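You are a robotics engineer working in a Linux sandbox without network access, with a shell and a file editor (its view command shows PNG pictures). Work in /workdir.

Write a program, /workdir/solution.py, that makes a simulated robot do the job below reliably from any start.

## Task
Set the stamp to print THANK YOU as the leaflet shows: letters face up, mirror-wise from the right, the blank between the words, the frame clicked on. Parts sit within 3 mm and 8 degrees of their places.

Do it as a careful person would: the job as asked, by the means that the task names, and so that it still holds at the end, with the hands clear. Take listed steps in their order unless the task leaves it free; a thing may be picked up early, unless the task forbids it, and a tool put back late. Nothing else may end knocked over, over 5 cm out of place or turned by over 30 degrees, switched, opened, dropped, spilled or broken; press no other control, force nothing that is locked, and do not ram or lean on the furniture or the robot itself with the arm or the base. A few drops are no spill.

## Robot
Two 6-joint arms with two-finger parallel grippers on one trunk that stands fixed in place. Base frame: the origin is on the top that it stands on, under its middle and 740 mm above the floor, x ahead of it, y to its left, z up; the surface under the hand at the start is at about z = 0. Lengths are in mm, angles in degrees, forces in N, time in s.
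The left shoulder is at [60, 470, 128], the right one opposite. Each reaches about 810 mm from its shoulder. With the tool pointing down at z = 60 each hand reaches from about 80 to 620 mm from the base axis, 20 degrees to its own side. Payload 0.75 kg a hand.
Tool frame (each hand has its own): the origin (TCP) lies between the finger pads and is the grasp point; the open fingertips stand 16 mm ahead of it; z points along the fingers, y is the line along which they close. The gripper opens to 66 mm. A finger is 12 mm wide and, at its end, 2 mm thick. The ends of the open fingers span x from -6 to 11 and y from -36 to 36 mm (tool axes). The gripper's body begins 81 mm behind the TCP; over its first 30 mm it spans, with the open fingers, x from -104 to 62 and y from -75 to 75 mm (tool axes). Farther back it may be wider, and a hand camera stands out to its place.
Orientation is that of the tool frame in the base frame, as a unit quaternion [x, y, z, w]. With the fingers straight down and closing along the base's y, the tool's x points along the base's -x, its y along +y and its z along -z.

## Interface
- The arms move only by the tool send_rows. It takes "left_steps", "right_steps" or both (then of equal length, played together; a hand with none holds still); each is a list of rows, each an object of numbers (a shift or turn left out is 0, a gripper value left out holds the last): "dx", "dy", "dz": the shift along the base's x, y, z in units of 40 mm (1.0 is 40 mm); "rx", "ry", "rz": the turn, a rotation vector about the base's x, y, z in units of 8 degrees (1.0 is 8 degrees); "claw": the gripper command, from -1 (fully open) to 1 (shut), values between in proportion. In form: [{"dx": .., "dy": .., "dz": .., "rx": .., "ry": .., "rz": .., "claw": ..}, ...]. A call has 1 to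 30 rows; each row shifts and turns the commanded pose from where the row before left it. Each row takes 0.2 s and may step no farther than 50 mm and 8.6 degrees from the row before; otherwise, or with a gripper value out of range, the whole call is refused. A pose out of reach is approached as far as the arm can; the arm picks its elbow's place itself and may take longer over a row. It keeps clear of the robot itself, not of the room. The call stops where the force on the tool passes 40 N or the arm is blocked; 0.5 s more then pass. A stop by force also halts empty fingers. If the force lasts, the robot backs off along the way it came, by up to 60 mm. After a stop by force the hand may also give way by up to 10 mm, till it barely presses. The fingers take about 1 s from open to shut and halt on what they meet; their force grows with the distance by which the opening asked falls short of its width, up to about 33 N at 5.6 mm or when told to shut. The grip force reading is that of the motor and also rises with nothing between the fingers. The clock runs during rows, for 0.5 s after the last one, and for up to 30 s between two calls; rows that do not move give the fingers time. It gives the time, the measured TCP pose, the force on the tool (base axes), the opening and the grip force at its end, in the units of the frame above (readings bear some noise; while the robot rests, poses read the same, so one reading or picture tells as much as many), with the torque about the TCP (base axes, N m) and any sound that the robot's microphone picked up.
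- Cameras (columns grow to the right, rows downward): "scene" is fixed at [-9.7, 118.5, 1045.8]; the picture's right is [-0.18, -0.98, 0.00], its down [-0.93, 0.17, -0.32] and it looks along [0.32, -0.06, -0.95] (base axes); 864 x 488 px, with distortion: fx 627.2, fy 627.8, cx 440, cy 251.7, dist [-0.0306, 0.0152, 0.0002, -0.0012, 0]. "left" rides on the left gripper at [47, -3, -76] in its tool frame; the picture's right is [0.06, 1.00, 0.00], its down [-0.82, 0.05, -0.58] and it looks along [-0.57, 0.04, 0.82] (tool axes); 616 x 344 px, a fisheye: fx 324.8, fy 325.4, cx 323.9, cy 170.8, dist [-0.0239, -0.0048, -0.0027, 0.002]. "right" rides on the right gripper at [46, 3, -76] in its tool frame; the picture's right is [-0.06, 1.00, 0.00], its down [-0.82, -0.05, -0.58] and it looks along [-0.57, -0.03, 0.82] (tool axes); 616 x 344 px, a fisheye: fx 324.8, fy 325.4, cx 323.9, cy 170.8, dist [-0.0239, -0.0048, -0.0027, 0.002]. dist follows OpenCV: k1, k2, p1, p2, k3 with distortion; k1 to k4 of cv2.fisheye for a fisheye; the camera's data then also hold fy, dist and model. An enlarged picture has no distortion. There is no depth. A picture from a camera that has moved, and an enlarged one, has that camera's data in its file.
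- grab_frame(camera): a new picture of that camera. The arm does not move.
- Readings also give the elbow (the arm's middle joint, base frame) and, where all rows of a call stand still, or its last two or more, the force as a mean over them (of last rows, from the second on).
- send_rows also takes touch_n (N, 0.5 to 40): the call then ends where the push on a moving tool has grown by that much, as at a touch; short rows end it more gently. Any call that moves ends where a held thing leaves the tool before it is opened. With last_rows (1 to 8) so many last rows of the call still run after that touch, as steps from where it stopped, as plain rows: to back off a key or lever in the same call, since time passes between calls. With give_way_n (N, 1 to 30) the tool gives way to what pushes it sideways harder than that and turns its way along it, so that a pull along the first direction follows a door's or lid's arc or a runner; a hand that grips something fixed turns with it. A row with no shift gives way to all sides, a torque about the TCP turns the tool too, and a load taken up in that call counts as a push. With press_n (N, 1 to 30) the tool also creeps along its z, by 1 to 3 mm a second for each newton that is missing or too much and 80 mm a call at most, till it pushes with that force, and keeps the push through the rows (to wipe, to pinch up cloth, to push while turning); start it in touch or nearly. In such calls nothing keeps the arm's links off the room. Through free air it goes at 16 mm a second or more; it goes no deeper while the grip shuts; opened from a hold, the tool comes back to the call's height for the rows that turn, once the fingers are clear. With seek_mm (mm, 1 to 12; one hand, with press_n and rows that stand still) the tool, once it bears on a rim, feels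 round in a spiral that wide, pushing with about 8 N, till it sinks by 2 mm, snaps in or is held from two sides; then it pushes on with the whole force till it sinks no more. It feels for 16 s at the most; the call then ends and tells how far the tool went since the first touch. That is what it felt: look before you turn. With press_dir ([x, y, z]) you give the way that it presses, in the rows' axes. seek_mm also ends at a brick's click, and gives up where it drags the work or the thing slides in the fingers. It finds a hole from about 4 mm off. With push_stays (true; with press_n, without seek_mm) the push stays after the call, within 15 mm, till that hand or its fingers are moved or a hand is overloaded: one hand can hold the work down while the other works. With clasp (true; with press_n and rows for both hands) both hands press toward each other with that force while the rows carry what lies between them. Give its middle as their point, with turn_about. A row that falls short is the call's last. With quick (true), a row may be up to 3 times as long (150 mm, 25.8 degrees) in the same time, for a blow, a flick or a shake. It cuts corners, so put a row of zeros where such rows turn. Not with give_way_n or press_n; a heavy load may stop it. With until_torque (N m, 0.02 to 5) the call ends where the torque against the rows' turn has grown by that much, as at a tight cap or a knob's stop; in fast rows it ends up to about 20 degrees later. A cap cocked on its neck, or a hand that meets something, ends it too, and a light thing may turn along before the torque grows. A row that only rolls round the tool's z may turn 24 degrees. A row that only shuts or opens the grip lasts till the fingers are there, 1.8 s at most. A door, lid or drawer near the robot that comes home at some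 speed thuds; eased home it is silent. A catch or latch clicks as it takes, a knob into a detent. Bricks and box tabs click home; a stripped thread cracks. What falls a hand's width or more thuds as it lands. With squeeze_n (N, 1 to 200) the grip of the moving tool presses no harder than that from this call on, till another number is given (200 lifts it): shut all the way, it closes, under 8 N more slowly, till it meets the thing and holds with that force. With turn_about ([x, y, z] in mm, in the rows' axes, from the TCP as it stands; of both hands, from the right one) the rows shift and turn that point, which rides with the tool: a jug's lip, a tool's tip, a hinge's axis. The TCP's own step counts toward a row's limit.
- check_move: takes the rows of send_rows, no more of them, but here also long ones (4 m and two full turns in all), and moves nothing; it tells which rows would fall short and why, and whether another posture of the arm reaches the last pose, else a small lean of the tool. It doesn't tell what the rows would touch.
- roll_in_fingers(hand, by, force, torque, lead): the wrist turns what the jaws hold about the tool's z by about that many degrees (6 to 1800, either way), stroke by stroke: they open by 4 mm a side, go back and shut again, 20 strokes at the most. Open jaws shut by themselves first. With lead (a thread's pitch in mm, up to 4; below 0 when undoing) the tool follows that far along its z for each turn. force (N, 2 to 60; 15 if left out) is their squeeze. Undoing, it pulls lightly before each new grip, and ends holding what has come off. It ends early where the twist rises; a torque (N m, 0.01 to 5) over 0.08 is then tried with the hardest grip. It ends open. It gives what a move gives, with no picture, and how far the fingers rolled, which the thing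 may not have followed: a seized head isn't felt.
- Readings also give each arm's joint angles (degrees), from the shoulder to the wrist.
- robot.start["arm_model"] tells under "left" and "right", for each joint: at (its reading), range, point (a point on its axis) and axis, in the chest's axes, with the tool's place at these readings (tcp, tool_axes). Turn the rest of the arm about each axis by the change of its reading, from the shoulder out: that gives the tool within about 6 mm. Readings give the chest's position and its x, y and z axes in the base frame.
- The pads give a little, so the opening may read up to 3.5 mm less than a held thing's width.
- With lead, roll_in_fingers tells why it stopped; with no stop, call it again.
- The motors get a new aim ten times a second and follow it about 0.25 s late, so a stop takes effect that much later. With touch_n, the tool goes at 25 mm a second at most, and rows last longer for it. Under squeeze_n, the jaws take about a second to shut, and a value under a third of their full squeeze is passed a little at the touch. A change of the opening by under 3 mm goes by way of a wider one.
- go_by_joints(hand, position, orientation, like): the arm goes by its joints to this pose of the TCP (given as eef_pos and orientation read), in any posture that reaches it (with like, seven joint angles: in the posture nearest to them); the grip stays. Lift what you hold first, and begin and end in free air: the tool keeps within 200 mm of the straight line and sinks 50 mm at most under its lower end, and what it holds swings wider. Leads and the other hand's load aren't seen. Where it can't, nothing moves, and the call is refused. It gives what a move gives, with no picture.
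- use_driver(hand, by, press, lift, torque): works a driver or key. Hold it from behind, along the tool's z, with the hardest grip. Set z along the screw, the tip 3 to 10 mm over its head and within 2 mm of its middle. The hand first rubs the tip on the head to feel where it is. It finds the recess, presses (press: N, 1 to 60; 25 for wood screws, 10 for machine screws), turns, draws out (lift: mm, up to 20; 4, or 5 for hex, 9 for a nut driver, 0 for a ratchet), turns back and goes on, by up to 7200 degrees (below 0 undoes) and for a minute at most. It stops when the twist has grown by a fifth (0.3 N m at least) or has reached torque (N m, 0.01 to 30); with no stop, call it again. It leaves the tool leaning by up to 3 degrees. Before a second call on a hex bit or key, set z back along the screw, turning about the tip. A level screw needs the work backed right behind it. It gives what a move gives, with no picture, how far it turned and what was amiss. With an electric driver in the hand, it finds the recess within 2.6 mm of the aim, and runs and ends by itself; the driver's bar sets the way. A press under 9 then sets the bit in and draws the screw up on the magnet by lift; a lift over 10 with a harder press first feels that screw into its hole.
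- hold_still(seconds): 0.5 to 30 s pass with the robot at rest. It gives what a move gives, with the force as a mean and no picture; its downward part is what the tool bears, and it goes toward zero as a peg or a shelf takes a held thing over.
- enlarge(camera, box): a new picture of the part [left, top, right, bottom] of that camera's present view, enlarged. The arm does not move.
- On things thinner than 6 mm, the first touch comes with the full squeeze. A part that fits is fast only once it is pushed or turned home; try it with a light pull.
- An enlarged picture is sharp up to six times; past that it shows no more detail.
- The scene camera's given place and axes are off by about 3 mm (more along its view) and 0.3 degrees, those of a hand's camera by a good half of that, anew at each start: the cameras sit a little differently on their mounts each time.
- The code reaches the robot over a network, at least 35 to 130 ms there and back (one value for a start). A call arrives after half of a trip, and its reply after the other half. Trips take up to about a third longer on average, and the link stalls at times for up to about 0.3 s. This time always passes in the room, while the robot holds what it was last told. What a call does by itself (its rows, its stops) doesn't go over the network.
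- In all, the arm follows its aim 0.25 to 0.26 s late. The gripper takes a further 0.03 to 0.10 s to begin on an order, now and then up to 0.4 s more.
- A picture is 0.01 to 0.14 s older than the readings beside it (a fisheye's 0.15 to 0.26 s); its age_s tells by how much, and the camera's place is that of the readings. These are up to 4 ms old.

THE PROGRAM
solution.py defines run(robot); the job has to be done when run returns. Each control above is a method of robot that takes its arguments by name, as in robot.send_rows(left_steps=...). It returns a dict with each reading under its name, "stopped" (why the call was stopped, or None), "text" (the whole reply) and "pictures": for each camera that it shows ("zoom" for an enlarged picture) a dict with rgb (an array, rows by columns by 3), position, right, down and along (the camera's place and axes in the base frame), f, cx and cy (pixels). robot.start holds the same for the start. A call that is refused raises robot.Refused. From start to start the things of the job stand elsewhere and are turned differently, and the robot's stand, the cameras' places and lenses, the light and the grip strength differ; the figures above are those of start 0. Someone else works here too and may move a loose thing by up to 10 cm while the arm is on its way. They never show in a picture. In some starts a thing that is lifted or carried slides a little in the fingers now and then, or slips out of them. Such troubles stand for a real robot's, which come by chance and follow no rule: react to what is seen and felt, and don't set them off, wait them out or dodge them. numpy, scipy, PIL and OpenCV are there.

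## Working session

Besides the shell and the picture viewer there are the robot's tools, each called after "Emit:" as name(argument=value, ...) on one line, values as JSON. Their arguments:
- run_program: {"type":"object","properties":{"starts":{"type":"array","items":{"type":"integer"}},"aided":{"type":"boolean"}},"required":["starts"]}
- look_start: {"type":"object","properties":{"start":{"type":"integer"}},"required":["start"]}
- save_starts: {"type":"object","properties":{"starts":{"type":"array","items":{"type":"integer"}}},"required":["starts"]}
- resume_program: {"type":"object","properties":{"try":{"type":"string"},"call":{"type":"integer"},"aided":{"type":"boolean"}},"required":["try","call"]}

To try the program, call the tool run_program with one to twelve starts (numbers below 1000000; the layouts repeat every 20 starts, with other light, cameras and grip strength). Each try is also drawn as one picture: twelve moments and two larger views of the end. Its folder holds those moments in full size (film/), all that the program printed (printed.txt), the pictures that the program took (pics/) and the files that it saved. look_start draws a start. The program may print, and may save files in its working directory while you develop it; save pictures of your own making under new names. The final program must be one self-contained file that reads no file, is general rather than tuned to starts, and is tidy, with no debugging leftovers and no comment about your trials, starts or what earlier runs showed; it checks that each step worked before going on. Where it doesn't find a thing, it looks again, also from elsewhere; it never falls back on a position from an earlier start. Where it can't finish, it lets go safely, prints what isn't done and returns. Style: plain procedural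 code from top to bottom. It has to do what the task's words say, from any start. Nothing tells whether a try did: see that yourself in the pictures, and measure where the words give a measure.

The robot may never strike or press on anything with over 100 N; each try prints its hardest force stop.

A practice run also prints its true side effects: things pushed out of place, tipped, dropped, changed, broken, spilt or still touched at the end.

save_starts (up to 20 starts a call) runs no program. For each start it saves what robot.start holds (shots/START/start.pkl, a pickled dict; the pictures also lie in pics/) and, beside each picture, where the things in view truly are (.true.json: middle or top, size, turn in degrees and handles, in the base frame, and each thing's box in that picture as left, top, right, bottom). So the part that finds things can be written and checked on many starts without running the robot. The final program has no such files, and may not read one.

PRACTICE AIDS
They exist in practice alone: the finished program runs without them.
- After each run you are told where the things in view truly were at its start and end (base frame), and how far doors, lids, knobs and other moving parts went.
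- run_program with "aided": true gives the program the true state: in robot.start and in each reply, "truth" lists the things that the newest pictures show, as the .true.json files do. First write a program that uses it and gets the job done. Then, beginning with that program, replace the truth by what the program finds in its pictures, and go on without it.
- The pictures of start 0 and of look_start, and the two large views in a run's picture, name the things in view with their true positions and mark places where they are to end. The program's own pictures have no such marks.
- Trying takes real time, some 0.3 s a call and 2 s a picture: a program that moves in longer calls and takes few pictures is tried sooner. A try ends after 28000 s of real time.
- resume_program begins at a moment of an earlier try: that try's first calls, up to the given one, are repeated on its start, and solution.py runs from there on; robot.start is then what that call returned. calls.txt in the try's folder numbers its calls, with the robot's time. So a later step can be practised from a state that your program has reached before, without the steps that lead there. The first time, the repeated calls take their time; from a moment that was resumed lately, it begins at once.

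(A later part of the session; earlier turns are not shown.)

```bash
cd /workdir && cat dev/src/40_motion.py dev/src/45_plan.py
```

```text
# ---------------------------------------------------------------- moving the arms
# The joints trail their command by a sag plus or minus a slack, and their readings are off by
# a bias. Sag and slack are learnt from the readings, the bias from the hand camera.

JOINTS = [0, 1, 3, 4, 5, 6]
DOWN = np.diag([-1., 1, -1])
FULL_OPENING = 66.0
WRIST_TO_TOOL = 199.7
LONGEST_STRETCH = 597.0
CARRY_HEIGHT = 66.0
WINDUP = .45


class Mishap(Exception):
    """A move was stopped, or a thing is not where it should be."""


def make_arm(start, hand):
    model = start["arm_model"][hand]
    at, limits, points, axes = (np.array(model[key], float)[JOINTS] for key in ("at", "range", "point", "axis"))
    chest = pose(start["chest position"], Rotation.from_matrix(np.transpose(start["chest axes"])).as_matrix())
    tool = pose(model["tcp"], Rotation.from_matrix(np.transpose(model["tool_axes"])).as_matrix())
    arm = Record(hand=hand, side=1 if hand == "left" else -1, at=at, limits=limits,
                 points=apply(chest, points), axes=axes / norm(axes, axis=1, keepdims=True) @ chest[:3, :3].T,
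                 tool=chest @ tool, bias=np.zeros(6), doubt=None, approaches=0,
                 sag=np.array([0, -.9, -.5, 0, -.1, 0]), slack=np.array([.3, .65, .45, .1, .15, .2]),
                 load=None, held=None, grip=None)
    take_reading(arm, start)
    arm.mount = inv(forward(arm, arm.joints)[0]) @ make_view(start["pictures"][hand]).camera
    return arm


def joint_lines(arm, joints):
    """The tool's pose at these joint angles, a point on each joint's axis, and the axes."""
    T, points, axes = np.eye(4), [], []
    for point, axis, change in zip(arm.points, arm.axes, joints - arm.at):
        points.append(apply(T, point))
        axes.append(T[:3, :3] @ axis)
        rotation = turn(axis * change)
        T = T @ pose(point - rotation @ point, rotation)
    return T @ arm.tool, np.array(points), np.array(axes)


def forward(arm, joints):
    """The tool's pose at these joint angles, and its change per degree of each joint."""
    T, points, axes = joint_lines(arm, joints)
    return T, np.c_[np.radians(np.cross(axes, T[:3, 3] - points)), axes].T


def arm_solids(arm):
    """Convex solids that enclose the arm's foot, links and hand."""
    T, points, _ = joint_lines(arm, arm.joints)
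    ball = np.vstack([corners((-1, -1, -1), (1, 1, 1)) / np.sqrt(3), np.eye(3), -np.eye(3)])
    foot, shoulder, elbow = points[1] * [1, 1, 0], points[1], points[2]
    links = (foot, shoulder, 65), (shoulder, elbow, 38), (elbow, (2 * elbow + wrist(T)) / 3, 58), (elbow, wrist(T), 38)
    hand = np.vstack([apply(T, hand_points(66)[:, :3]), wrist(T) + 45 * ball])
    return [np.vstack([a + radius * ball, b + radius * ball]) for a, b, radius in links] + [hand]


def inverse(arm, T, joints):
    for _ in range(25):
        now, slopes = forward(arm, joints)
        step = np.linalg.solve(slopes, difference(T, now))
        joints = joints + step * min(1, 25 / (abs(step).max() + 1e-9))
        if abs(step).max() < .01:
            break
    return joints


def wrist(T):
    return T[:3, 3] - WRIST_TO_TOOL * T[:3, 2]


def stretch(arm, T):
    return norm(wrist(T) - arm.points[1])


def leeway(arm, joints):
    """How far the elbow is from swinging out to where no camera looks, and the wrist from being straight."""
    return min(70 - arm.side * (joint_lines(arm, joints)[1][2] - arm.points[1])[1], 2 * (joints[4] - 10))


def posture(arm, T, margin=0):
    """The true joint angles that hold the tool at T with the elbow up, or None."""
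    if stretch(arm, T) > LONGEST_STRETCH + .01:
        return None
    out = wrist(T) - arm.points[1]
    joints = np.array([-arm.side * np.degrees(np.arctan2(out[1], out[0])), 30, 60, 0, 90, 0])
    joints[5] = -arm.side * heading(inv(forward(arm, joints)[0]) @ T)
    joints = (inverse(arm, T, joints) + 180) % 360 - 180
    inside = (abs(joints - arm.bias - arm.limits.mean(1)) < np.ptp(arm.limits, axis=1) / 2 - margin).all()
    inside &= leeway(arm, joints) > 2 * margin
    return joints if inside and norm(difference(T, forward(arm, joints)[0])) < .1 else None


def take_reading(arm, reply):
    """The joint angles are rounded more coarsely than the tool's place, which refines them."""
    joints = np.array(reply[arm.hand + "_joint angles"])[JOINTS]
    T, slopes = forward(arm, joints)
    arm.joints = joints + np.linalg.pinv(slopes[:3]) @ (reply[arm.hand + "_eef_pos"] - T[:3, 3])
    arm.opening = reply[arm.hand + "_gripper_width"]


def tool_pose(arm):
    return forward(arm, arm.joints + arm.bias)[0]


def go_aside(job, arm, spot):
    """Go out of the scene camera's view by an absolute order, which makes the commanded pose known."""
    quaternion = Rotation.from_matrix(spot[:3, :3]).as_quat()
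    reply = job.robot.go_by_joints(hand=arm.hand, position=spot[:3, 3].tolist(), orientation=quaternion.tolist(),
                                   like=np.insert(arm.joints, 2, 0).tolist())
    take_reading(arm, reply)
    arm.command = spot


def home(arm):
    return pose(arm.points[1] + [220, 20 * arm.side, 130], DOWN)


def second_home(arm):
    """A pose in which the arm uncovers what it hides from the scene camera at home."""
    return pose(arm.points[1] + [150, -240 * arm.side, 130], turn(-60 * arm.side * EZ) @ DOWN)


def send(job, arm, aims, opening=None, rest=0, **options):
    """Command these poses one after the other, then rest for some rows."""
    rows = []
    for aim in aims:
        step = difference(aim, arm.command)
        count = int(max(norm(step[:3]) / 49, norm(step[3:]) / 8.4)) + 1
        rows += [step / count / [40, 40, 40, 8, 8, 8]] * count
        arm.command = aim
    rows = [dict(zip(("dx", "dy", "dz", "rx", "ry", "rz"), map(float, row))) for row in rows + [np.zeros(6)] * rest]
    if opening is not None:
        rows[0]["claw"] = float(1 - 2 * opening / FULL_OPENING)
    for first in range(0, len(rows), 30):
        reply = job.robot.send_rows(**{arm.hand + "_steps": rows[first:first + 30]}, **options)
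        take_reading(arm, reply)
        job.clicked |= job.row_checked and "snap" in reply["text"]
        if reply["stopped"]:
            arm.command = forward(arm, arm.joints)[0]
            raise Mishap(reply["stopped"])


def follow(job, arm, path, steady=False, **options):
    """Lead the joints through these true angles; in a steady move they keep the lead that they have."""
    joints, aims = arm.joints, []
    lead = inverse(arm, arm.command, joints) - joints
    for target in np.subtract(path, arm.bias):
        moving = abs(target - joints) > .02
        if not steady:
            lead = np.where(moving, arm.sag + np.sign(target - joints) * arm.slack, lead)
        joints = np.where(moving, target, joints)
        aims.append(forward(arm, joints + lead)[0])
    send(job, arm, aims, **options)


def within_reach(arm, T):
    out = wrist(T) - arm.points[1]
    return pose(out * min(0, LONGEST_STRETCH / norm(out) - 1)) @ T


def line(arm, joints, goal, stride):
    """Joint angles along the straight way from a posture to a pose nearby."""
    start, path = forward(arm, joints)[0], []
    step = difference(goal, start)
    count = int(max(norm(step[:3]) / stride, norm(step[3:]) / 6)) + 1
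    for share in np.arange(1, count + 1) / count:
        joints = inverse(arm, within_reach(arm, moved(start, step * share)), joints)
        path.append(joints)
    return path


def glide(job, arm, goal, stride=20, **options):
    follow(job, arm, line(arm, arm.joints + arm.bias, goal, stride), **options)


def approach(job, arm, goal, back, route=(), **options):
    """Come to a pose from a shift back, each joint moving one way to the end so that its slack is taken up.

    Learns by how much the joints fall short, and gives the distance that is left.
    """
    route = list(route) or line(arm, arm.joints + arm.bias, pose(back) @ goal, 20)
    path = line(arm, route[-1], goal, 5)
    way = np.where(path[-1] - route[-1] > -.03, 1, -1)
    windups = np.outer(np.r_[1, np.linspace(1, 0, len(path)), 0], WINDUP * way)
    follow(job, arm, route[:-1] + list(route[-1:] * 2 + path - windups), rest=1, **options)
    arm.approaches += 1
    short = np.clip(path[-1] - arm.bias - arm.joints, -.9, .9) * max(.4, 1 / arm.approaches)
    arm.sag = arm.sag + .8 * short
    arm.slack = np.clip(arm.slack + .2 * way * short, .05, 1.2)
    return norm(difference(goal, tool_pose(arm))[:3])


def go_on(job, arm, shift):
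    """Carry an approach further."""
    glide(job, arm, pose(shift) @ tool_pose(arm), stride=4, steady=True, rest=1)


def sweep(arm, start, goal):
    """Joint angles between two postures: the tool goes straight and turns as the joints do."""
    a, b = forward(arm, start)[0], forward(arm, goal)[0]
    turns = [forward(arm, start + (goal - start) * share)[0] for share in np.linspace(0, 1, 5)]
    turning = sum(norm(difference(x, y)[3:]) for x, y in zip(turns, turns[1:]))
    count = int(max(norm(b[:3, 3] - a[:3, 3]) / 38, turning / 7.5)) + 1
    path = []
    for share in np.arange(1, count + 1) / count:
        joints = start + (goal - start) * share
        T = pose(a[:3, 3] + (b[:3, 3] - a[:3, 3]) * share, forward(arm, joints)[0][:3, :3])
        path.append(inverse(arm, within_reach(arm, T), joints))
    return path


def climb(arm, joints, pull):
    """Joint angles from a posture up to the carrying height, and then some way toward the open table."""
    T = forward(arm, joints)[0]
    lowest = apply(T, hand_points(30)[:, :3])[:, 2].min()
    if arm.load:
        lowest = min(lowest, apply(T @ arm.held, corners_of(arm.load.name))[:, 2].min())
    path = [joints]
    if lowest < CARRY_HEIGHT - 3:
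        T = raised(T, CARRY_HEIGHT - lowest)
        path += line(arm, joints, T, 26)
    if pull:
        toward = np.r_[(260, 200 * arm.side) - T[:2, 3], 0]
        path += line(arm, path[-1], pose(toward * min(1, pull / norm(toward))) @ T, 38)
    return path


def route_to(job, arm, goal):
    """Joint angles to a pose by way of the carrying height, turning where there is room; the other arm makes way."""
    if job.busy not in (None, arm):
        park(job, job.busy)
    job.busy, arm.approaches, end = arm, 0, posture(arm, within_reach(arm, goal))
    if end is None:
        raise Mishap("a pose is out of reach")
    walls, routes = obstacles(job, arm.load), []
    for pull in (0, 60, 120, 200):
        out, back = climb(arm, arm.joints + arm.bias, pull), climb(arm, end, pull)
        across = sweep(arm, out[-1], back[-1])
        gap = min([clearance(walls, forward(arm, joints)[0], 40) for joints in across]
                  + [leeway(arm, joints) for joints in out[1:] + across + back])
        routes.append((gap, out[1:] + across + back[-2::-1]))
        if gap > 6:
            break
    return max(routes, key=lambda route: route[0])[1]


def travel(job, arm, goal, back=None, **options):
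    """Go to a pose far off; with a shift back, end with an approach from there."""
    if back is None:
        follow(job, arm, route_to(job, arm, goal), rest=1, **options)
    else:
        approach(job, arm, goal, back, route_to(job, arm, pose(back) @ goal), **options)


def park(job, arm):
    follow(job, arm, route_to(job, arm, home(arm)), opening=None if arm.load else FULL_OPENING)
    go_aside(job, arm, home(arm))
    job.busy = None
    if arm.load:
        arm.load.pose = tool_pose(arm) @ arm.held


def hand_view(job, arm, points, margin=15):
    """An enlarged picture of the hand camera around these points, with the fingers masked."""
    lens = job.robot.start["pictures"][arm.hand]
    local = apply(inv(tool_pose(arm) @ arm.mount), points)
    aside = norm(local[:, :2], axis=1, keepdims=True) + 1e-9
    pixels = lens["f"] * np.arctan2(aside, local[:, 2:]) * local[:, :2] / aside + [lens["cx"], lens["cy"]]
    size = np.array(lens["rgb"].shape[1::-1])
    side = np.clip(np.ptp(pixels, axis=0).max() + 2 * margin * lens["f"] / np.median(local[:, 2]), 110, size[1])
    low = np.clip((pixels.min(0) + pixels.max(0) - side) / 2, 0, size - side)
    box = [int(value) for value in (*low, *(low + side))]
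    view = make_view(job.robot.enlarge(camera=arm.hand, box=box)["pictures"]["zoom"])
    view.camera = tool_pose(arm) @ arm.mount
    for side in (1, -1):
        inner = arm.opening / 2 + 1
        finger = np.vstack([corners((-2.5, inner, 16), (9.5, inner + 3, 16)),
                            corners((-19, inner + 2, -60), (28, inner + 30, -60))]) * [1, side, 1]
        outline = cv2.convexHull(project(view, apply(tool_pose(arm), finger)).astype(np.int32))
        cv2.fillConvexPoly(view.masked, outline, 1)
    return view


def calibrate_mount(job, arm):
    """Find where the hand camera truly sits from how it sees the open fingers."""
    part = fingers_shape(arm.opening)
    view, tool = hand_view(job, arm, apply(tool_pose(arm), part.edges[:, :3])), tool_pose(arm)
    view.masked[:] = 0
    guesses = [pose(depth * view.camera[:3, 2]) @ tool for depth in (-8, -4, 0, 4, 8)]
    found = locate(view, part, guesses, 4, (4, 4, 4, .05, .05, .05))
    if found.score > .5:
        arm.mount = inv(found.pose) @ view.camera


def learn_bias(arm, seen, known, spread):
    """Update the joints' bias from a part seen at one pose and known to be at another.

    Gives the part's pose as seen with the new bias.
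    """
    tool, slopes = forward(arm, arm.joints + arm.bias)
    if arm.doubt is None:
        arm.doubt = inv(slopes) @ np.diag(np.square([4, 4, 4, 3, 3, 3])) @ inv(slopes).T + .4 * np.eye(6)
    slopes[:3] += np.radians(np.cross(slopes[3:].T, seen[:3, 3] - tool[:3, 3])).T
    arm.doubt = arm.doubt + np.diag(np.square([.1, .15, .15, .3, .3, .3]))
    gain = arm.doubt @ slopes.T @ inv(slopes @ arm.doubt @ slopes.T + np.diag(np.square(spread)))
    arm.bias = arm.bias + gain @ difference(known, seen)
    arm.doubt = arm.doubt - gain @ slopes @ arm.doubt
    return tool_pose(arm) @ inv(tool) @ seen


# ---------------------------------------------------------------- choosing grips and places

WORK_AREA = (40, -410), (520, 410)
LOOK_BACK = pose((5, 0, -60))


def grid(step, area=WORK_AREA):
    axes = [np.linspace(a, b, 2 * int(np.ceil((b - a) / step)) + 1)[1::2] for a, b in zip(*area)]
    return np.array([(x, y, 0) for x, y in product(*axes)])


def board_margin(job, points):
    """How far inside the board's outline the points lie."""
    return (BOARD_BOX[1][:2] - abs(apply(inv(job.board), points)[..., :2])).min(-1)


def surface(job, point):
    return BOARD_HEIGHT if board_margin(job, point) > 0 else 0.


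def lying_on(height, T, points=BLOCK_CORNERS):
    """The pose, lowered or lifted till the lowest of its points is at this height."""
    return raised(T, height - apply(T, points)[:, 2].min())


def known_parts(job, ignored=None):
    """The shapes and poses of the things that have been found."""
    things = [thing for thing in job.blocks + [job.frame] if thing is not None and thing is not ignored]
    parts = [(holder_shape(job.seated), job.holder), (leaflet_shape(), job.leaflet)]
    return [part for part in parts if part[1] is not None] + [(shape_of(thing.name), thing.pose) for thing in things]


def obstacles(job, ignored=None, floor=True):
    """Boxes to keep out of. Beside the work area, nothing has been looked at, so the hands stay high there."""
    boxes = [(T, *box) for part, T in known_parts(job, ignored) + [(board_shape(), job.board)] for box in part.boxes]
    boxes += [(np.eye(4), (-45, -45, 0), (45, 45, 90)), (np.eye(4), (-25, -25, 0), (25, 25, 900))]
    if job.leaflet is None:
        boxes.append((pose(WORK_AREA[1][0] * EX), (0, -400, 0), (300, 400, 280)))
    else:
        boxes.append((job.leaflet, (-216, 20, -60), (216, 311, 6)))
    for arm in job.arms:
        foot = pose(arm.points[1] * [1, 1, 0])
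        boxes += [(foot, (-60, -60, 0), (60, 60, 165)), (foot, (-85, -85, 0), (85, 85, 20))]
        side = max([WORK_AREA[1][1]] + [arm.side * block.pose[1, 3] + 30 for block in job.blocks])
        boxes.append((pose((350, arm.side * (side + 200), 0)), (-160, -200, 0), (250, 200, 52)))
        boxes.append((foot @ pose((0, 240 * arm.side, 0)), (-900, -100, 0), (900, 100, 900)))
    if floor:
        boxes += [(np.eye(4), (-900, -900, -500), (900, 900, 0)), (job.board, *BOARD_BOX)]
    poses, lows, highs = (np.array(column, float) for column in zip(*boxes))
    return Record(into=inv(poses), middles=(lows + highs) / 2, halves=(highs - lows) / 2, efforts={},
                  failures=job.failures)


def distances(walls, points):
    local = points @ walls.into[:, :3, :3].transpose(0, 2, 1) + (walls.into[:, :3, 3] - walls.middles)[:, None]
    outside = np.maximum(abs(local) - walls.halves[:, None], 0)
    return np.sqrt(np.einsum("knj,knj->kn", outside, outside).min(0))


def clearance(walls, T, opening):
    points = hand_points(opening)
    return (distances(walls, apply(T, points[:, :3])) - points[:, 3]).min()


@cache
def block_grips():
    """Poses of the tool on a block. Only those that close along its y leave room for its neighbours."""
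    grips = []
    for yaw, pitch, back in product((0, 90, 180, 270), range(-180, 180, 6), (0, 4)):
        across = yaw % 180 == 90
        cos, sin = np.cos(np.radians(pitch)), np.sin(np.radians(pitch))
        height = 14 + 7.5 * cos if across else 21.7 + 1.8 * sin ** 2
        if across or abs(pitch) <= 96:
            tool = pose(height * EZ, turn(yaw * EZ) @ turn(pitch * EY) @ DOWN) @ pose((-3, 0, -10.5 - back))
            grips.append(Record(pose=tool, opening=26, width=14, sink=0, inserts=not across and abs(pitch) <= 24,
                                cost=2 * back + .3 * np.clip(pitch, 0, 24)))
    return grips


@cache
def frame_grips():
    """Poses of the tool across the frame, or on one rail. On flat ground the fingers sink till they touch that."""
    spots = [(x, 0) for x in (0, -25, 25, -50, 50, -80, 80)] + list(product((0, -45, 45), (-14.25, 14.25)))
    return [Record(pose=pose((x, y, -depth), turn(yaw * EZ) @ turn(pitch * EY) @ DOWN) @ pose((-3, 0, -16)),
                   opening=21 if y else 54, width=11 if y else 39, sink=(7.5 - depth) * .7,
                   inserts=not y and abs(x) < 60, cost=.4 * abs(x) + 2 * abs(y) + abs(pitch) + 4 * (7.5 - depth))
            for (x, y), yaw, pitch, depth in product(spots, (0, 180), (0, -12, 12, -22), (7.5, 4))]


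def grips_of(name):
    return frame_grips() if name == "frame" else block_grips()


def at_carrying_height(T):
    return raised(T, max(0, CARRY_HEIGHT + 30 - T[2, 3]))


def strain(arm, T):
    """The cost of leaning the tool and of stretching the arm."""
    lean, reach = np.degrees(np.arccos(np.clip(-T[2, 2], -1, 1))), stretch(arm, at_carrying_height(T))
    if lean > 46 or reach > LONGEST_STRETCH - 5:
        return np.inf
    return lean / 3 + max(0, lean - 30) + .7 * max(0, reach - 550)


def hindrance(walls, arm, T, opening):
    """The cost of coming near other things with the tool at T or on its way there, and of earlier failures there."""
    key = arm.hand, opening, T.round(2).tobytes()
    if key not in walls.efforts:
        gap = min(clearance(walls, way, opening) for way in (T, T @ pose(-20 * EZ), T @ LOOK_BACK, raised(T, 30)))
        ways = T, at_carrying_height(T), within_reach(arm, T @ LOOK_BACK)
        possible = gap > .5 and all(posture(arm, way, 8) is not None for way in ways)
        failures = sum(np.exp(-norm(difference(T, other)) / 25) for hand, other in walls.failures if hand == arm.hand)
        walls.efforts[key] = 30 / gap + 25 * failures if possible else np.inf
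    return walls.efforts[key]


def cheapest(walls, options):
    """The best of the options (cost, arm, opening, tool poses, anything), with its whole cost; or None."""
    rough = [cost + sum(strain(arm, T) for T in poses) for cost, arm, _, poses, _ in options]
    lowest, best = np.inf, None
    for number in np.argsort(rough):
        cost = rough[number]
        if cost >= lowest:
            break
        _, arm, opening, poses, detail = options[number]
        for T in poses:
            cost += hindrance(walls, arm, T, opening) if cost < lowest else 0
        if cost < lowest:
            lowest, best = cost, Record(cost=cost, arm=arm, poses=poses, detail=detail)
    return best


def holds(job, thing, T, test=lambda grip: True):
    return [(arm, grip) for arm, grip in product(job.arms, grips_of(thing.name))
            if test(grip) and (T[2, :3] @ grip.pose[:3, 2]) < -.69 and strain(arm, T @ grip.pose) < np.inf]


def plan_insertion(job, walls, thing, T, seats):
    """The best way to take a thing that lies at T straight to one of its seats in the holder."""
    above = pose(4 * EZ) if thing.name == "frame" else np.eye(4)
    return cheapest(walls, [(grip.cost, arm, grip.opening, (T @ grip.pose, job.holder @ above @ goal @ grip.pose),
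                             Record(grip=grip, seat=goal))
                            for arm, grip in holds(job, thing, T, lambda grip: grip.inserts) for goal in seats])


def free_poses(job, thing, tilts):
    """Poses in which a thing could rest on clear and level ground."""
    walls, points = obstacles(job, thing, floor=False), corners_of(thing.name)
    outline, centring = shape_of(thing.name).edges[::12, :3], pose(-points.mean(0))
    places = grid(35, ((130, -260), (440, 260)))
    room = distances(walls, places + 20 * EZ)
    order = np.argsort(norm((places - [270, 0, 0]) * [.06, .12, 0], axis=1) - np.minimum(room, 75))
    chosen, poses = [], []
    for place in places[order]:
        if len(chosen) < 7 and all(norm(place - other) > 60 for other in chosen):
            fitting = []
            for tilt, yaw in product(tilts, range(0, 360, 30)):
                T = lying_on(surface(job, place), pose(place) @ spin(yaw * EZ) @ spin(tilt) @ centring, points)
                margins = board_margin(job, apply(T, outline))
                if (margins.min() > 10 or margins.max() < -14) and distances(walls, apply(T, outline)).min() > 14:
                    fitting.append(T)
            poses += fitting
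            chosen += [place] * bool(fitting)
    return poses


def release_pose(thing, rest, held):
    """The tool's pose for setting a thing down; a block is left tipped, to right itself, where that saves lean."""
    tool, points = rest @ inv(held), corners_of(thing.name)
    lean = np.degrees(np.arctan2(tool[2, 0], -tool[2, 2]))
    tip = np.sign(lean) * np.clip(abs(lean) - 32, 0, 16)
    middle = pose(apply(rest, points.mean(0)))
    tool = middle @ spin(-tip * tool[:3, 1]) @ inv(middle) @ tool
    tips = corners((-3, -10, 18), (9, 10, 18))
    return lying_on(apply(rest, points)[:, 2].min(), tool, np.vstack([apply(held, points), tips])), abs(tip)


def plan_transfer(job, walls, thing, targets):
    """The best way to set a thing down in one of the targets (cost of going on from there, pose)."""
    options = []
    for arm, grip in holds(job, thing, thing.pose):
        for cost, rest in targets:
            if rest[2, :3] @ grip.pose[:3, 2] < -.46:
                tool, tip = release_pose(thing, rest, inv(grip.pose))
                options.append((cost + tip + grip.cost, arm, grip.opening, (thing.pose @ grip.pose, tool),
                                Record(grip=grip, seat=None, rest=rest)))
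    return cheapest(walls, options)


def plan_move(job, thing, seats):
    """Straight to the seat if that is easy; else by way of a free place, standing or, failing that, lying."""
    walls = obstacles(job, thing)
    direct = plan_insertion(job, walls, thing, thing.pose, seats)
    if direct and direct.cost < 65:
        return direct
    onward = [(plan_insertion(job, walls, thing, T, seats), T) for T in free_poses(job, thing, RESTING_TILTS[:1])]
    targets = [(25 + plan.cost if seats else 0, T) for plan, T in onward if plan or not seats]
    plans = [plan for plan in (direct, plan_transfer(job, walls, thing, targets)) if plan]
    if plans or thing.name == "frame":
        return min(plans, key=lambda plan: plan.cost, default=None)
    targets = []
    for T in free_poses(job, thing, RESTING_TILTS[1:5])[::5]:
        righting = holds(job, thing, T, lambda grip: grip.pose[2, 2] < -.5)
        plan = cheapest(walls, [(0, arm, grip.opening, (T @ grip.pose,), None) for arm, grip in righting])
        targets += [(plan.cost, T)] if plan else []
    return plan_transfer(job, walls, thing, targets)


def plan_look(job, point, distance, arms, facing=EZ, along=None):
    """A pose from which a hand camera sees a point, if it can be from the side that faces a direction."""
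    walls, options = obstacles(job), []
    for arm, yaw, pitch in product(arms, range(0, 360, 30), (-42, -28, -14, 0, 14)):
        T = pose(point, turn(yaw * EZ) @ turn(pitch * EY) @ DOWN) @ pose((.36 * distance - 20, 0, -distance))
        sight = (T @ arm.mount)[:3, 3] - point
        cost = 2 * max(0, angle(sight, facing) - 45) + 15 * (arm is not job.busy)
        cost += .05 * norm(difference(T, tool_pose(arm))[3:])
        cost += 60 * (distances(walls, point + np.outer(range(24, 100, 6), sight / norm(sight))).min() < 4)
        if along is not None:
            cost += 30 * abs(T[:3, 1] @ along)
        options.append((cost, arm, FULL_OPENING, (T,), None))
    return cheapest(walls, options)
```

```bash
cd /workdir && cat dev/src/70_job.py
```

```text
# ---------------------------------------------------------------- looking with the hands

def look_from(job, point, distance, margin, arms=None, **wishes):
    """Take a hand camera to where it sees a point; gives the arm and the picture."""
    plan = plan_look(job, point, distance, arms or [arm for arm in job.arms if not arm.load], **wishes)
    if plan is None:
        return None, None
    travel(job, plan.arm, plan.poses[0], opening=FULL_OPENING)
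    return plan.arm, hand_view(job, plan.arm, [point], margin)


def calibrate_arm(job, arm):
    """Learn the bias of an arm's joints from its view of the holder or the frame."""
    for part, T in ((holder_shape(job.seated), job.holder), (frame_shape(), job.frame.pose)):
        view = look_from(job, T[:3, 3], 170, 200, [arm])[1]
        if view:
            found = locate(view, part, turned(T, range(-10, 11, 2)), 70, tries=6, peaks=2, detail=.4)
            found = true_ends(view, part, refine(view, part, found.pose, 8))
            if merit(found) > .62 and norm(difference(found.pose, T)[:3]) < 40:
                learn_bias(arm, found.pose, T, (2.5, 2.5, 2.5, 1, 1, 1))
                return


def survey_again(job):
    """Look with the scene camera at what the arms hid from it."""
    if job.busy:
        park(job, job.busy)
    for arm in job.arms:
        go_aside(job, arm, second_home(arm))
    survey(job, thorough=job.last_seen is not None)
    for arm in job.arms:
        go_aside(job, arm, home(arm))
    job.surveyed_twice = True


def search_further(job):
    """Look for all that is still missing: once more with the scene camera, then piece by piece with a hand camera."""
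    if not job.surveyed_twice:
        return survey_again(job)
    if not job.unsearched:
        job.dead_ends += 1
        raise Mishap("something is missing")
    place = job.unsearched.pop(0)
    view = look_from(job, place, 200, 200)[1]
    if view:
        view.masked = cv2.dilate(view.masked, np.ones((25, 25)))
        if job.leaflet is None:
            find_leaflet(job, view)
        nearby = place + grid(110, ((-110, -110), (110, 110)))
        find_frame_and_holder(job, view, nearby, lambda part, T: view)
        if job.holder is not None or not job.seated:
            for block in blocks_in(job, view, job.last_seen is not None):
                note_block(job, block)


def update_holder(job, view, wide, slack=(10, 10, 10, 1, 1, 5)):
    """Fit the holder near its known pose, or rocked over the board's edge; a wide view tells its pockets apart."""
    part, T = holder_shape(job.seated), job.holder
    found = refine(view, part, T, 9, slack, (-3, 0, 3)) if wide else refine(view, part, T, 4, slack)
    if found.score < .7:
        rocked = [moved(T, np.r_[height * EZ, tilt * axis])
                  for height, tilt, axis in product((-4, 0, 4), (-6, -3, 3, 6), job.board[:3, :2].T)]
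        found = max(found, refine(view, part, T, 22 if wide else 8, slack, (-6, -3, 0, 3, 6)),
                    locate(view, part, rocked, 8, (10, 10, 10, 3, 3, 5), 8), key=merit)
    if wide:
        found = true_ends(view, part, found, slack)
    if found.score < .58:
        raise Mishap("the holder is not where it was")
    job.holder = found.pose


def level_by(job, arm, T, expected):
    """Learn the arm's bias from a block seen at T, if it rests on level ground; gives its corrected pose."""
    up = T[:3, :3] @ min((turn(tilt)[2] for tilt in RESTING_TILTS), key=lambda way: angle(way, T[2, :3]))
    level = moved(T, np.r_[0, 0, 0, np.degrees(np.cross(up, EZ))])
    lowest, ground = apply(level, BLOCK_CORNERS)[:, 2].min(), surface(job, T[:3, 3])
    if angle(up, EZ) > 4 or abs(lowest - ground) > 7 or abs(board_margin(job, T[:3, 3])) < 12:
        return T
    shift = (expected - T)[:3, 3] * [1, 1, 0]
    doubt = 3 if norm(shift) < 9 else 100
    return learn_bias(arm, T, pose(shift) @ lying_on(ground, level), (doubt, doubt, 1.5, .7, .7, 5))


def examine_block(job, arm, view, block):
    """Replace what is known of a block by what a close view shows there; gives the new entry, or None."""
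    middle = middle_of(block.pose)
    if beside(job.holder, middle) < 8:
        update_holder(job, view, wide=True)
    hide_behind_parts(job, view)
    place = np.r_[middle[:2], surface(job, middle)]
    found = find_blocks(view, [[block.pose]], 25, FREE, .52)
    for other in found:
        other.score += .07
    for guesses, slack, enough in ((resting_poses(place), FREE, 1.05), (any_poses(middle), LOOSE, .82)):
        if not any(other.score > enough and gap_in_view(view, other.pose, block.pose) < 15 for other in found):
            found += find_blocks(view, [guesses], 25, slack, .58 if slack is FREE else .66)
    found = distinct(view, unseated(job, view, found))
    if not found:
        job.blocks = [other for other in job.blocks if other is not block]
        return None
    new = min(found, key=lambda other: norm(middle_of(other.pose) - middle) - 20 * (other.name == block.name)
              - 60 * other.score)
    if new.name in SYMMETRIC or (new.name == "H" and new.pose[2, 2] < .9):
        new.pose = nearer_way_round(new.pose, block.pose)
    new.pose, new.checked = level_by(job, arm, new.pose, block.pose), True
    if new.clarity > .6:
        new.clarity = 1.
    note_block(job, new)
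    if new.clarity <= .8:
        new.name, new.clarity = None, 0
    job.blocks = [other for other in job.blocks if other is not block]
    return new


def examine_frame(job, view):
    found = refine(view, frame_shape(), job.frame.pose, 20, yaws=(-4, 0, 4))
    if found.score < .65:
        return None
    job.frame = Record(name="frame", pose=found.pose)
    return job.frame


def seats_of(name):
    return [seat(name), seat(name) @ spin(180 * EZ)] if name in SYMMETRIC else [seat(name)]


def seat_error(job, thing):
    """The shift and the turn by which a thing is off its seat, in the holder's axes."""
    errors = [difference(inv(job.holder) @ thing.pose, goal) for goal in seats_of(thing.name)]
    return min(errors, key=norm)


def is_seated(job, thing):
    error, high = seat_error(job, thing), 4.5 if thing.name == "frame" else 2.7
    return norm(error[:2]) < 2.7 and error[2] < high and norm(error[3:]) < 8


def settle_account(job, thing):
    """Count a part as seated if it is; else it stays among the loose ones."""
    if thing.name not in PARTS or not is_seated(job, thing):
        return False
    job.seated = tuple(name for name in PARTS if name in job.seated or name == thing.name)
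    job.blocks = [other for other in job.blocks if other is not thing]
    job.frame = None if thing is job.frame else job.frame
    job.last_seen, job.dead_ends = None, 0
    return True


def check_letters(job):
    """Look along the whole row; a letter that is not plainly right in its pocket is dealt with anew."""
    for names in (WORD[:4], WORD[4:]):
        middle = np.mean([middle_of(job.holder @ seat(name)) for name in names], axis=0)
        view = look_from(job, middle, 100, 65, along=job.holder[:3, 0])[1]
        if view is None:
            continue
        update_holder(job, view, wide=True)
        for name in names:
            others = tuple(other for other in job.seated if other != name)
            view.covers = [(holder_shape(others), job.holder)]
            found = fit(view, block_shape(name), job.holder @ seat(name), (2, 2, 1, 2, 2, 2))
            block = Record(name=name, pose=found.pose, clarity=1., checked=True)
            letter, T, clarity = read_letter(view, found.pose)
            if clarity > .9 and letter != "H":
                block.name, block.pose = letter, T
            if found.share and (found.score < .5 or block.name != name or not is_seated(job, block)):
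                job.seated = others
                job.blocks.append(block)
    job.row_checked = True


# ---------------------------------------------------------------- handling the parts

def grasp(job, arm, thing, grip):
    """Close the fingers on a thing that has just been looked at; tells whether they hold it."""
    goal = thing.pose @ grip.pose @ pose(grip.sink * EZ)
    for attempt in range(5):
        approach(job, arm, goal, -21 * goal[:3, 2], opening=grip.opening)
        off = apply(inv(goal), tool_pose(arm)[:3, 3])
        if norm(off[:2]) < 2 + attempt / 4 and -3 < off[2] < 2:
            break
    if off[2] < -1.2:
        go_on(job, arm, min(-off[2], 3) * goal[:3, 2])
    held = inv(tool_pose(arm)) @ thing.pose
    send(job, arm, [], opening=0, rest=3)
    if abs(arm.opening - grip.width) > 3:
        let_go(job, arm, grip.opening)
        return False
    held[1, 3] -= (held @ grip.pose)[1, 3]
    arm.load, arm.held, arm.grip = thing, held, grip
    job.blocks = [other for other in job.blocks if other is not thing]
    return True


def let_go(job, arm, opening):
    """Open the fingers and draw them back; what they held is entered where it was left."""
    thing, arm.load = arm.load, None
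    if thing:
        thing.pose = tool_pose(arm) @ arm.held
        job.blocks += [thing] * (thing is not job.frame)
    send(job, arm, [], opening=opening, rest=2)
    glide(job, arm, tool_pose(arm) @ pose(-38 * EZ), stride=13, rest=1)


def find_load(arm, view):
    """See how the load sits in the fingers, taking only strong signs for a slip; tells whether it was seen."""
    if arm.opening < arm.grip.width - 5:
        raise Mishap("the fingers are empty")
    tool, part, pivot = tool_pose(arm), shape_of(arm.load.name), pose((3, 0, 8))
    view = altered(view, camera=arm.mount, covers=[(cover, inv(tool) @ T) for cover, T in view.covers])
    slid = [pivot @ pose(depth * EZ) @ spin(tilt * EY) @ inv(pivot) @ arm.held
            for depth, tilt in product((-3, 0, 3, 6), (-24, -16, -9, -4, 0, 4, 9, 16, 24))]
    fits = [fit(view, part, arm.held, (.5,) * 6, .3), locate(view, part, [arm.held], 3, (3, 3, 3, 2, 1, 2))]
    fits += [fit(view, part, T, (5, 2, 5, 2, 8, 2)) for _, T in slide_search(view, part, slid, 6)[:8]]
    found = max(fits, key=lambda one: one.evidence + 50 * one.score - 4 * norm(difference(one.pose, arm.held)) ** .5)
    if found.score > .55:
        arm.held = found.pose
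    arm.load.pose = tool @ arm.held
    return found.score > .55


def compare_with_seat(job, arm, goal, wide):
    """See the load and the holder in one picture; tells whether the load was seen."""
    thing = arm.load
    around = corners((-30, 0, 12), (30, 0, 12)) * (3 if wide else 1, 1, 1)
    view = hand_view(job, arm, np.vstack([apply(tool_pose(arm) @ arm.held, corners_of(thing.name)),
                                          apply(job.holder @ goal, around)]), 20)
    view.covers = [(holder_shape(job.seated), job.holder)] * (not wide)
    seen = find_load(arm, view)
    update_holder(job, masking(view, solids_of(shape_of(thing.name), thing.pose)), wide)
    return seen


def misfit(job, arm, goal):
    """How far the load is above its seat, and how far its farthest corner is beside that."""
    base = corners_of(arm.load.name)[:8:2]
    off = apply(inv(job.holder) @ tool_pose(arm) @ arm.held, base) - apply(goal, base)
    return off[:, 2].mean(), abs(off[:, :2]).max()


def insert(job, arm, goal):
    """Lower the load onto its seat and let go; tells whether it went down."""
    thing = arm.load
    rim, release = (LETTER_HEIGHT - POCKET_DEPTH, 4) if thing is job.frame else (POCKET_DEPTH, 2.5)

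    def tool_at(height):
        return job.holder @ pose(height * EZ) @ goal @ inv(arm.held)

    travel(job, arm, tool_at(rim + 27), 16 * EZ)
    seen = compare_with_seat(job, arm, goal, wide=True)
    for attempt in range(14):
        up = job.holder[:3, 2]
        room = clearance(obstacles(job, thing), tool_at(release + 2), round(arm.grip.width) + 6)
        if not seen or room < -.5 or posture(arm, tool_at(rim), 2) is None:
            return False
        approach(job, arm, tool_at(rim + 4.5), 17 * up)
        height, aside = misfit(job, arm, goal)
        if aside < 1.5 + .1 * attempt:
            seen = compare_with_seat(job, arm, goal, wide=False)
            height, aside = misfit(job, arm, goal)
        if seen and aside < .9 + .05 * attempt:
            go_on(job, arm, (rim - 5.5 - height) * up)
            seen = compare_with_seat(job, arm, goal, wide=False)
            height, aside = misfit(job, arm, goal)
            if height < rim - 2.8 and aside < 3.5:
                go_on(job, arm, min(0, release - height) * up)
                let_go(job, arm, arm.grip.opening)
                return True
        if height < rim + 1:
            glide(job, arm, pose((rim + 8 - height) * up) @ tool_pose(arm), stride=6)
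    return False


def set_down(job, arm, rest):
    """Leave the load at rest in a free place."""
    thing = arm.load
    travel(job, arm, raised(release_pose(thing, rest, arm.held)[0], 14), 16 * EZ)
    find_load(arm, hand_view(job, arm, apply(tool_pose(arm) @ arm.held, corners_of(thing.name)), 20))
    for _ in range(3):
        if approach(job, arm, raised(release_pose(thing, rest, arm.held)[0], -1), 15 * EZ) < 4.5:
            break
    let_go(job, arm, arm.grip.opening)
    thing.pose = rest


def set_aside(job, arm):
    """Get rid of the load in the easiest free place, in whichever way it will rest there."""
    thing, options = arm.load, []
    for rest in free_poses(job, thing, RESTING_TILTS[:1] if thing is job.frame else RESTING_TILTS[:5]):
        tool, tip = release_pose(thing, rest, arm.held)
        options.append((tip + 40 * (rest[2, 2] < .9), arm, arm.grip.opening, (tool,), rest))
    plan = cheapest(obstacles(job, thing), options)
    if plan is None:
        job.dead_ends += 1
        raise Mishap("there is no free place")
    set_down(job, arm, plan.detail)


def move_on(job, thing):
    """Take a thing one step toward its seat: there, or to a place from which that is easier."""
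    plan = plan_move(job, thing, seats_of(thing.name) if thing.name else [])
    if plan is None and thing is not job.frame and not thing.checked:
        return inspect(job, thing)
    if plan is None:
        job.dead_ends += 1
        raise Mishap(f"there is no way to grip the {thing.name or 'block'}")
    arm, grip, tool = plan.arm, plan.detail.grip, plan.poses[0]
    travel(job, arm, tool @ LOOK_BACK, -16 * tool[:3, 2], opening=min(grip.opening + 14, FULL_OPENING))
    view = hand_view(job, arm, apply(thing.pose, corners_of(thing.name)), 32)
    seen = examine_frame(job, view) if thing is job.frame else examine_block(job, arm, view, thing)
    if seen is None:
        job.last_seen = thing.pose[:3, 3] * [1, 1, 0]
        job.failures.append((arm.hand, tool))
        raise Mishap(f"the {thing.name or 'block'} is not where it was")
    change = difference(seen.pose, thing.pose)
    if settle_account(job, seen) or seen.name != thing.name or norm(change[:3]) > 12 or norm(change[3:]) > 14:
        return
    if clearance(obstacles(job, seen), seen.pose @ grip.pose, grip.opening) < -1 or not grasp(job, arm, seen, grip):
        job.failures.append((arm.hand, tool))
    elif plan.detail.seat is None:
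        set_down(job, arm, plan.detail.rest)
    elif insert(job, arm, plan.detail.seat):
        confirm_seat(job, arm, seen)
    else:
        job.failures.append((arm.hand, plan.poses[1]))
        set_aside(job, arm)


def confirm_seat(job, arm, thing):
    """After letting go, see where the thing has come to rest."""
    part, goal = shape_of(thing.name), nearer_way_round(job.holder @ seat(thing.name), thing.pose)
    view, goal = hand_view(job, arm, apply(goal, corners_of(thing.name)), 35), inv(job.holder) @ goal
    update_holder(job, masking(view, solids_of(part, job.holder @ goal)), False, (10, 10, 10, .3, .3, 5))
    view.covers = [(holder_shape(job.seated), job.holder)]
    guesses = [raised(job.holder @ goal, height) for height in (0, 5, 10)]
    found = max(fit(view, part, guesses[0], (1,) * 6, .8), locate(view, part, guesses, 2, (3,) * 6), key=merit)
    thing.pose = found.pose
    if found.score > .6:
        settle_account(job, thing)


def advance_letter(job, name):
    """Take the next step toward seating a letter: find it, make sure of it, or move it."""
    named = [block for block in job.blocks if block.name == name]
    unchecked = sorted((block for block in job.blocks if not block.checked),
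                       key=lambda block: (block.clarity > .8) - block.score / 2)
    unreadable = [block for block in job.blocks if block.checked and block.name is None]
    spares_found = SPARES <= {block.name for block in job.blocks if block.clarity > .8}
    if named:
        block = max(named, key=lambda other: other.clarity)
        if block.clarity > .8 or block.checked or block.pose[2, 2] > .9:
            return move_on(job, block)
        return inspect(job, block)
    if unchecked and unchecked[0].clarity < .8:
        return inspect(job, unchecked[0])
    if unreadable and (spares_found or job.surveyed_twice and not job.unsearched and not unchecked):
        return move_on(job, unreadable[0])
    if unchecked and (not job.unsearched or len(job.blocks) + len(job.seated) >= BLOCK_COUNT and job.surveyed_twice):
        return inspect(job, unchecked[0])
    return search_further(job)


def inspect(job, block):
    """Look at a block's letter from close by; if the block doesn't show from that side, look from above."""
    block.checked = True
    for facing in (block.pose[:3, 2], EZ)[:1 + (block.pose[2, 2] < .9)]:
        arm, view = look_from(job, middle_of(block.pose), 75, 45, facing=facing)
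        seen = view and examine_block(job, arm, view, block)
        if seen:
            return settle_account(job, seen)
    if view:
        job.phantoms.append(block.pose)


def press_frame(job):
    """Press on both rails of the frame, in the middle and then toward its ends, till it clicks."""
    for x, force in ((0, 10), (0, 20), (55, 14), (-55, 14)):
        ways = [seat("frame") @ pose((x, 0, 0), turn(yaw * EZ) @ turn(pitch * EY) @ DOWN) @ pose((-3, 0, -16))
                for yaw, pitch in product((0, 180), (0, -12, 12, -22, 22))]
        plan = cheapest(obstacles(job), [(.05 * norm(difference(job.holder @ way, tool_pose(arm))), arm, 26,
                                          (raised(job.holder @ way, 6),), way) for arm, way in product(job.arms, ways)])
        if plan and not job.clicked:
            arm = plan.arm
            travel(job, arm, raised(job.holder @ plan.detail, 38), 16 * EZ, opening=26)
            update_holder(job, hand_view(job, arm, [job.holder[:3, 3]], 90), wide=True)
            approach(job, arm, raised(job.holder @ plan.detail, 5), 17 * EZ)
            send(job, arm, [], rest=8, press_n=force, press_dir=(-job.holder[:3, 2]).tolist())
            arm.command = forward(arm, arm.joints)[0]
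            glide(job, arm, raised(tool_pose(arm), 45), stride=13)
            park(job, arm)
    if not job.clicked:
        job.dead_ends += 2
        raise Mishap("the frame has not clicked")


def recover(job):
    """After a mishap: rise, get out of the way and look at everything again."""
    arm = job.busy
    if arm:
        if arm.load and arm.opening < arm.grip.width - 5:
            job.last_seen, arm.load = tool_pose(arm)[:3, 3] * [1, 1, 0], None
        glide(job, arm, raised(tool_pose(arm), 12))
        park(job, arm)
    if job.holder is not None:
        job.last_holder, job.holder = job.holder, None
    if job.frame is not None and all(arm.load is not job.frame for arm in job.arms):
        job.last_frame, job.frame = job.frame.pose, None
    survey(job, thorough=False)
    job.upset = job.surveyed_twice = False


def prepare(job):
    """Take the arms out of the scene camera's view, and find the things."""
    for arm in job.arms:
        go_aside(job, arm, home(arm))
        calibrate_mount(job, arm)
    level_scene(job)
    survey(job, thorough=False)


def next_step(job):
    missing = [name for name in WORD if name not in job.seated]
    loaded = [arm for arm in job.arms if arm.load]
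    if job.board is None:
        prepare(job)
    elif job.upset:
        recover(job)
    elif job.holder is None or frame_missing(job):
        search_further(job)
    elif loaded:
        set_aside(job, loaded[0])
    elif job.uncalibrated:
        calibrate_arm(job, job.uncalibrated.pop())
    elif missing:
        advance_letter(job, missing[0])
    elif not job.row_checked:
        check_letters(job)
    elif job.frame:
        move_on(job, job.frame)
    else:
        press_frame(job)


def new_job(robot):
    arms = [make_arm(robot.start, hand) for hand in ("left", "right")]
    return Record(robot=robot, arms=arms, uncalibrated=list(arms), busy=None,
                  scene=make_view(robot.start["pictures"]["scene"]), levelling=np.eye(4),
                  board=None, leaflet=None, holder=None, frame=None, blocks=[], seated=(),
                  unsearched=[], phantoms=[], failures=[], last_seen=None, last_holder=None, last_frame=None,
                  dead_ends=0, upset=False, surveyed_twice=False, row_checked=False, clicked=False)


def leave(job):
    """Put down what is still held, and take the hands clear."""
    for arm in job.arms:
        if arm.load:
            set_aside(job, arm)
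    if job.busy:
        park(job, job.busy)


def run(robot):
    job = new_job(robot)
    for _ in range(120):
        if job.clicked or job.dead_ends > 3:
            break
        try:
            next_step(job)
        except (Mishap, robot.Refused) as mishap:
            print("Looking again:", mishap)
            job.upset = True
    try:
        leave(job)
    except (Mishap, robot.Refused) as mishap:
        print("The hands could not be taken clear:", mishap)
    undone = [name for name in PARTS if name not in job.seated] + ["the click"] * (not job.clicked)
    print("Not done: " + ", ".join(undone) if undone else "The stamp is set to THANK YOU and the frame is clicked on.")
```

```bash
cd /workdir && cd runs/014_start43 && python ../../dev/sheet.py a 3 520 o174_exam.jpg o180_mishap.jpg o212_setdown.jpg o217_mishap.jpg o259_exam.jpg o257_search.jpg; ls -la /workdir/v/a.png v/a.png 2>/dev/null; cat ../../dev/sheet.py
```

```text
-rw-r--r-- 1 agent agent 1838486 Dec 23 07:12 /workdir/v/a.png
import sys,cv2,numpy as np
out,cols,size=sys.argv[1],int(sys.argv[2]),int(sys.argv[3])
ims=[]
for f in sys.argv[4:]:
    im=cv2.imread(f); im=cv2.resize(im,(size,int(size*im.shape[0]/im.shape[1])),interpolation=cv2.INTER_AREA)
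    cv2.putText(im,f.split('/')[-1][:-4],(4,14),0,.5,(255,255,0),1); ims.append(im)
h=max(i.shape[0] for i in ims); ims=[np.pad(i,((0,h-i.shape[0]),(0,0),(0,0))) for i in ims]
while len(ims)%cols: ims.append(ims[0]*0)
cv2.imwrite('/workdir/v/'+out+'.png',np.vstack([np.hstack(ims[i:i+cols]) for i in range(0,len(ims),cols)]))
```

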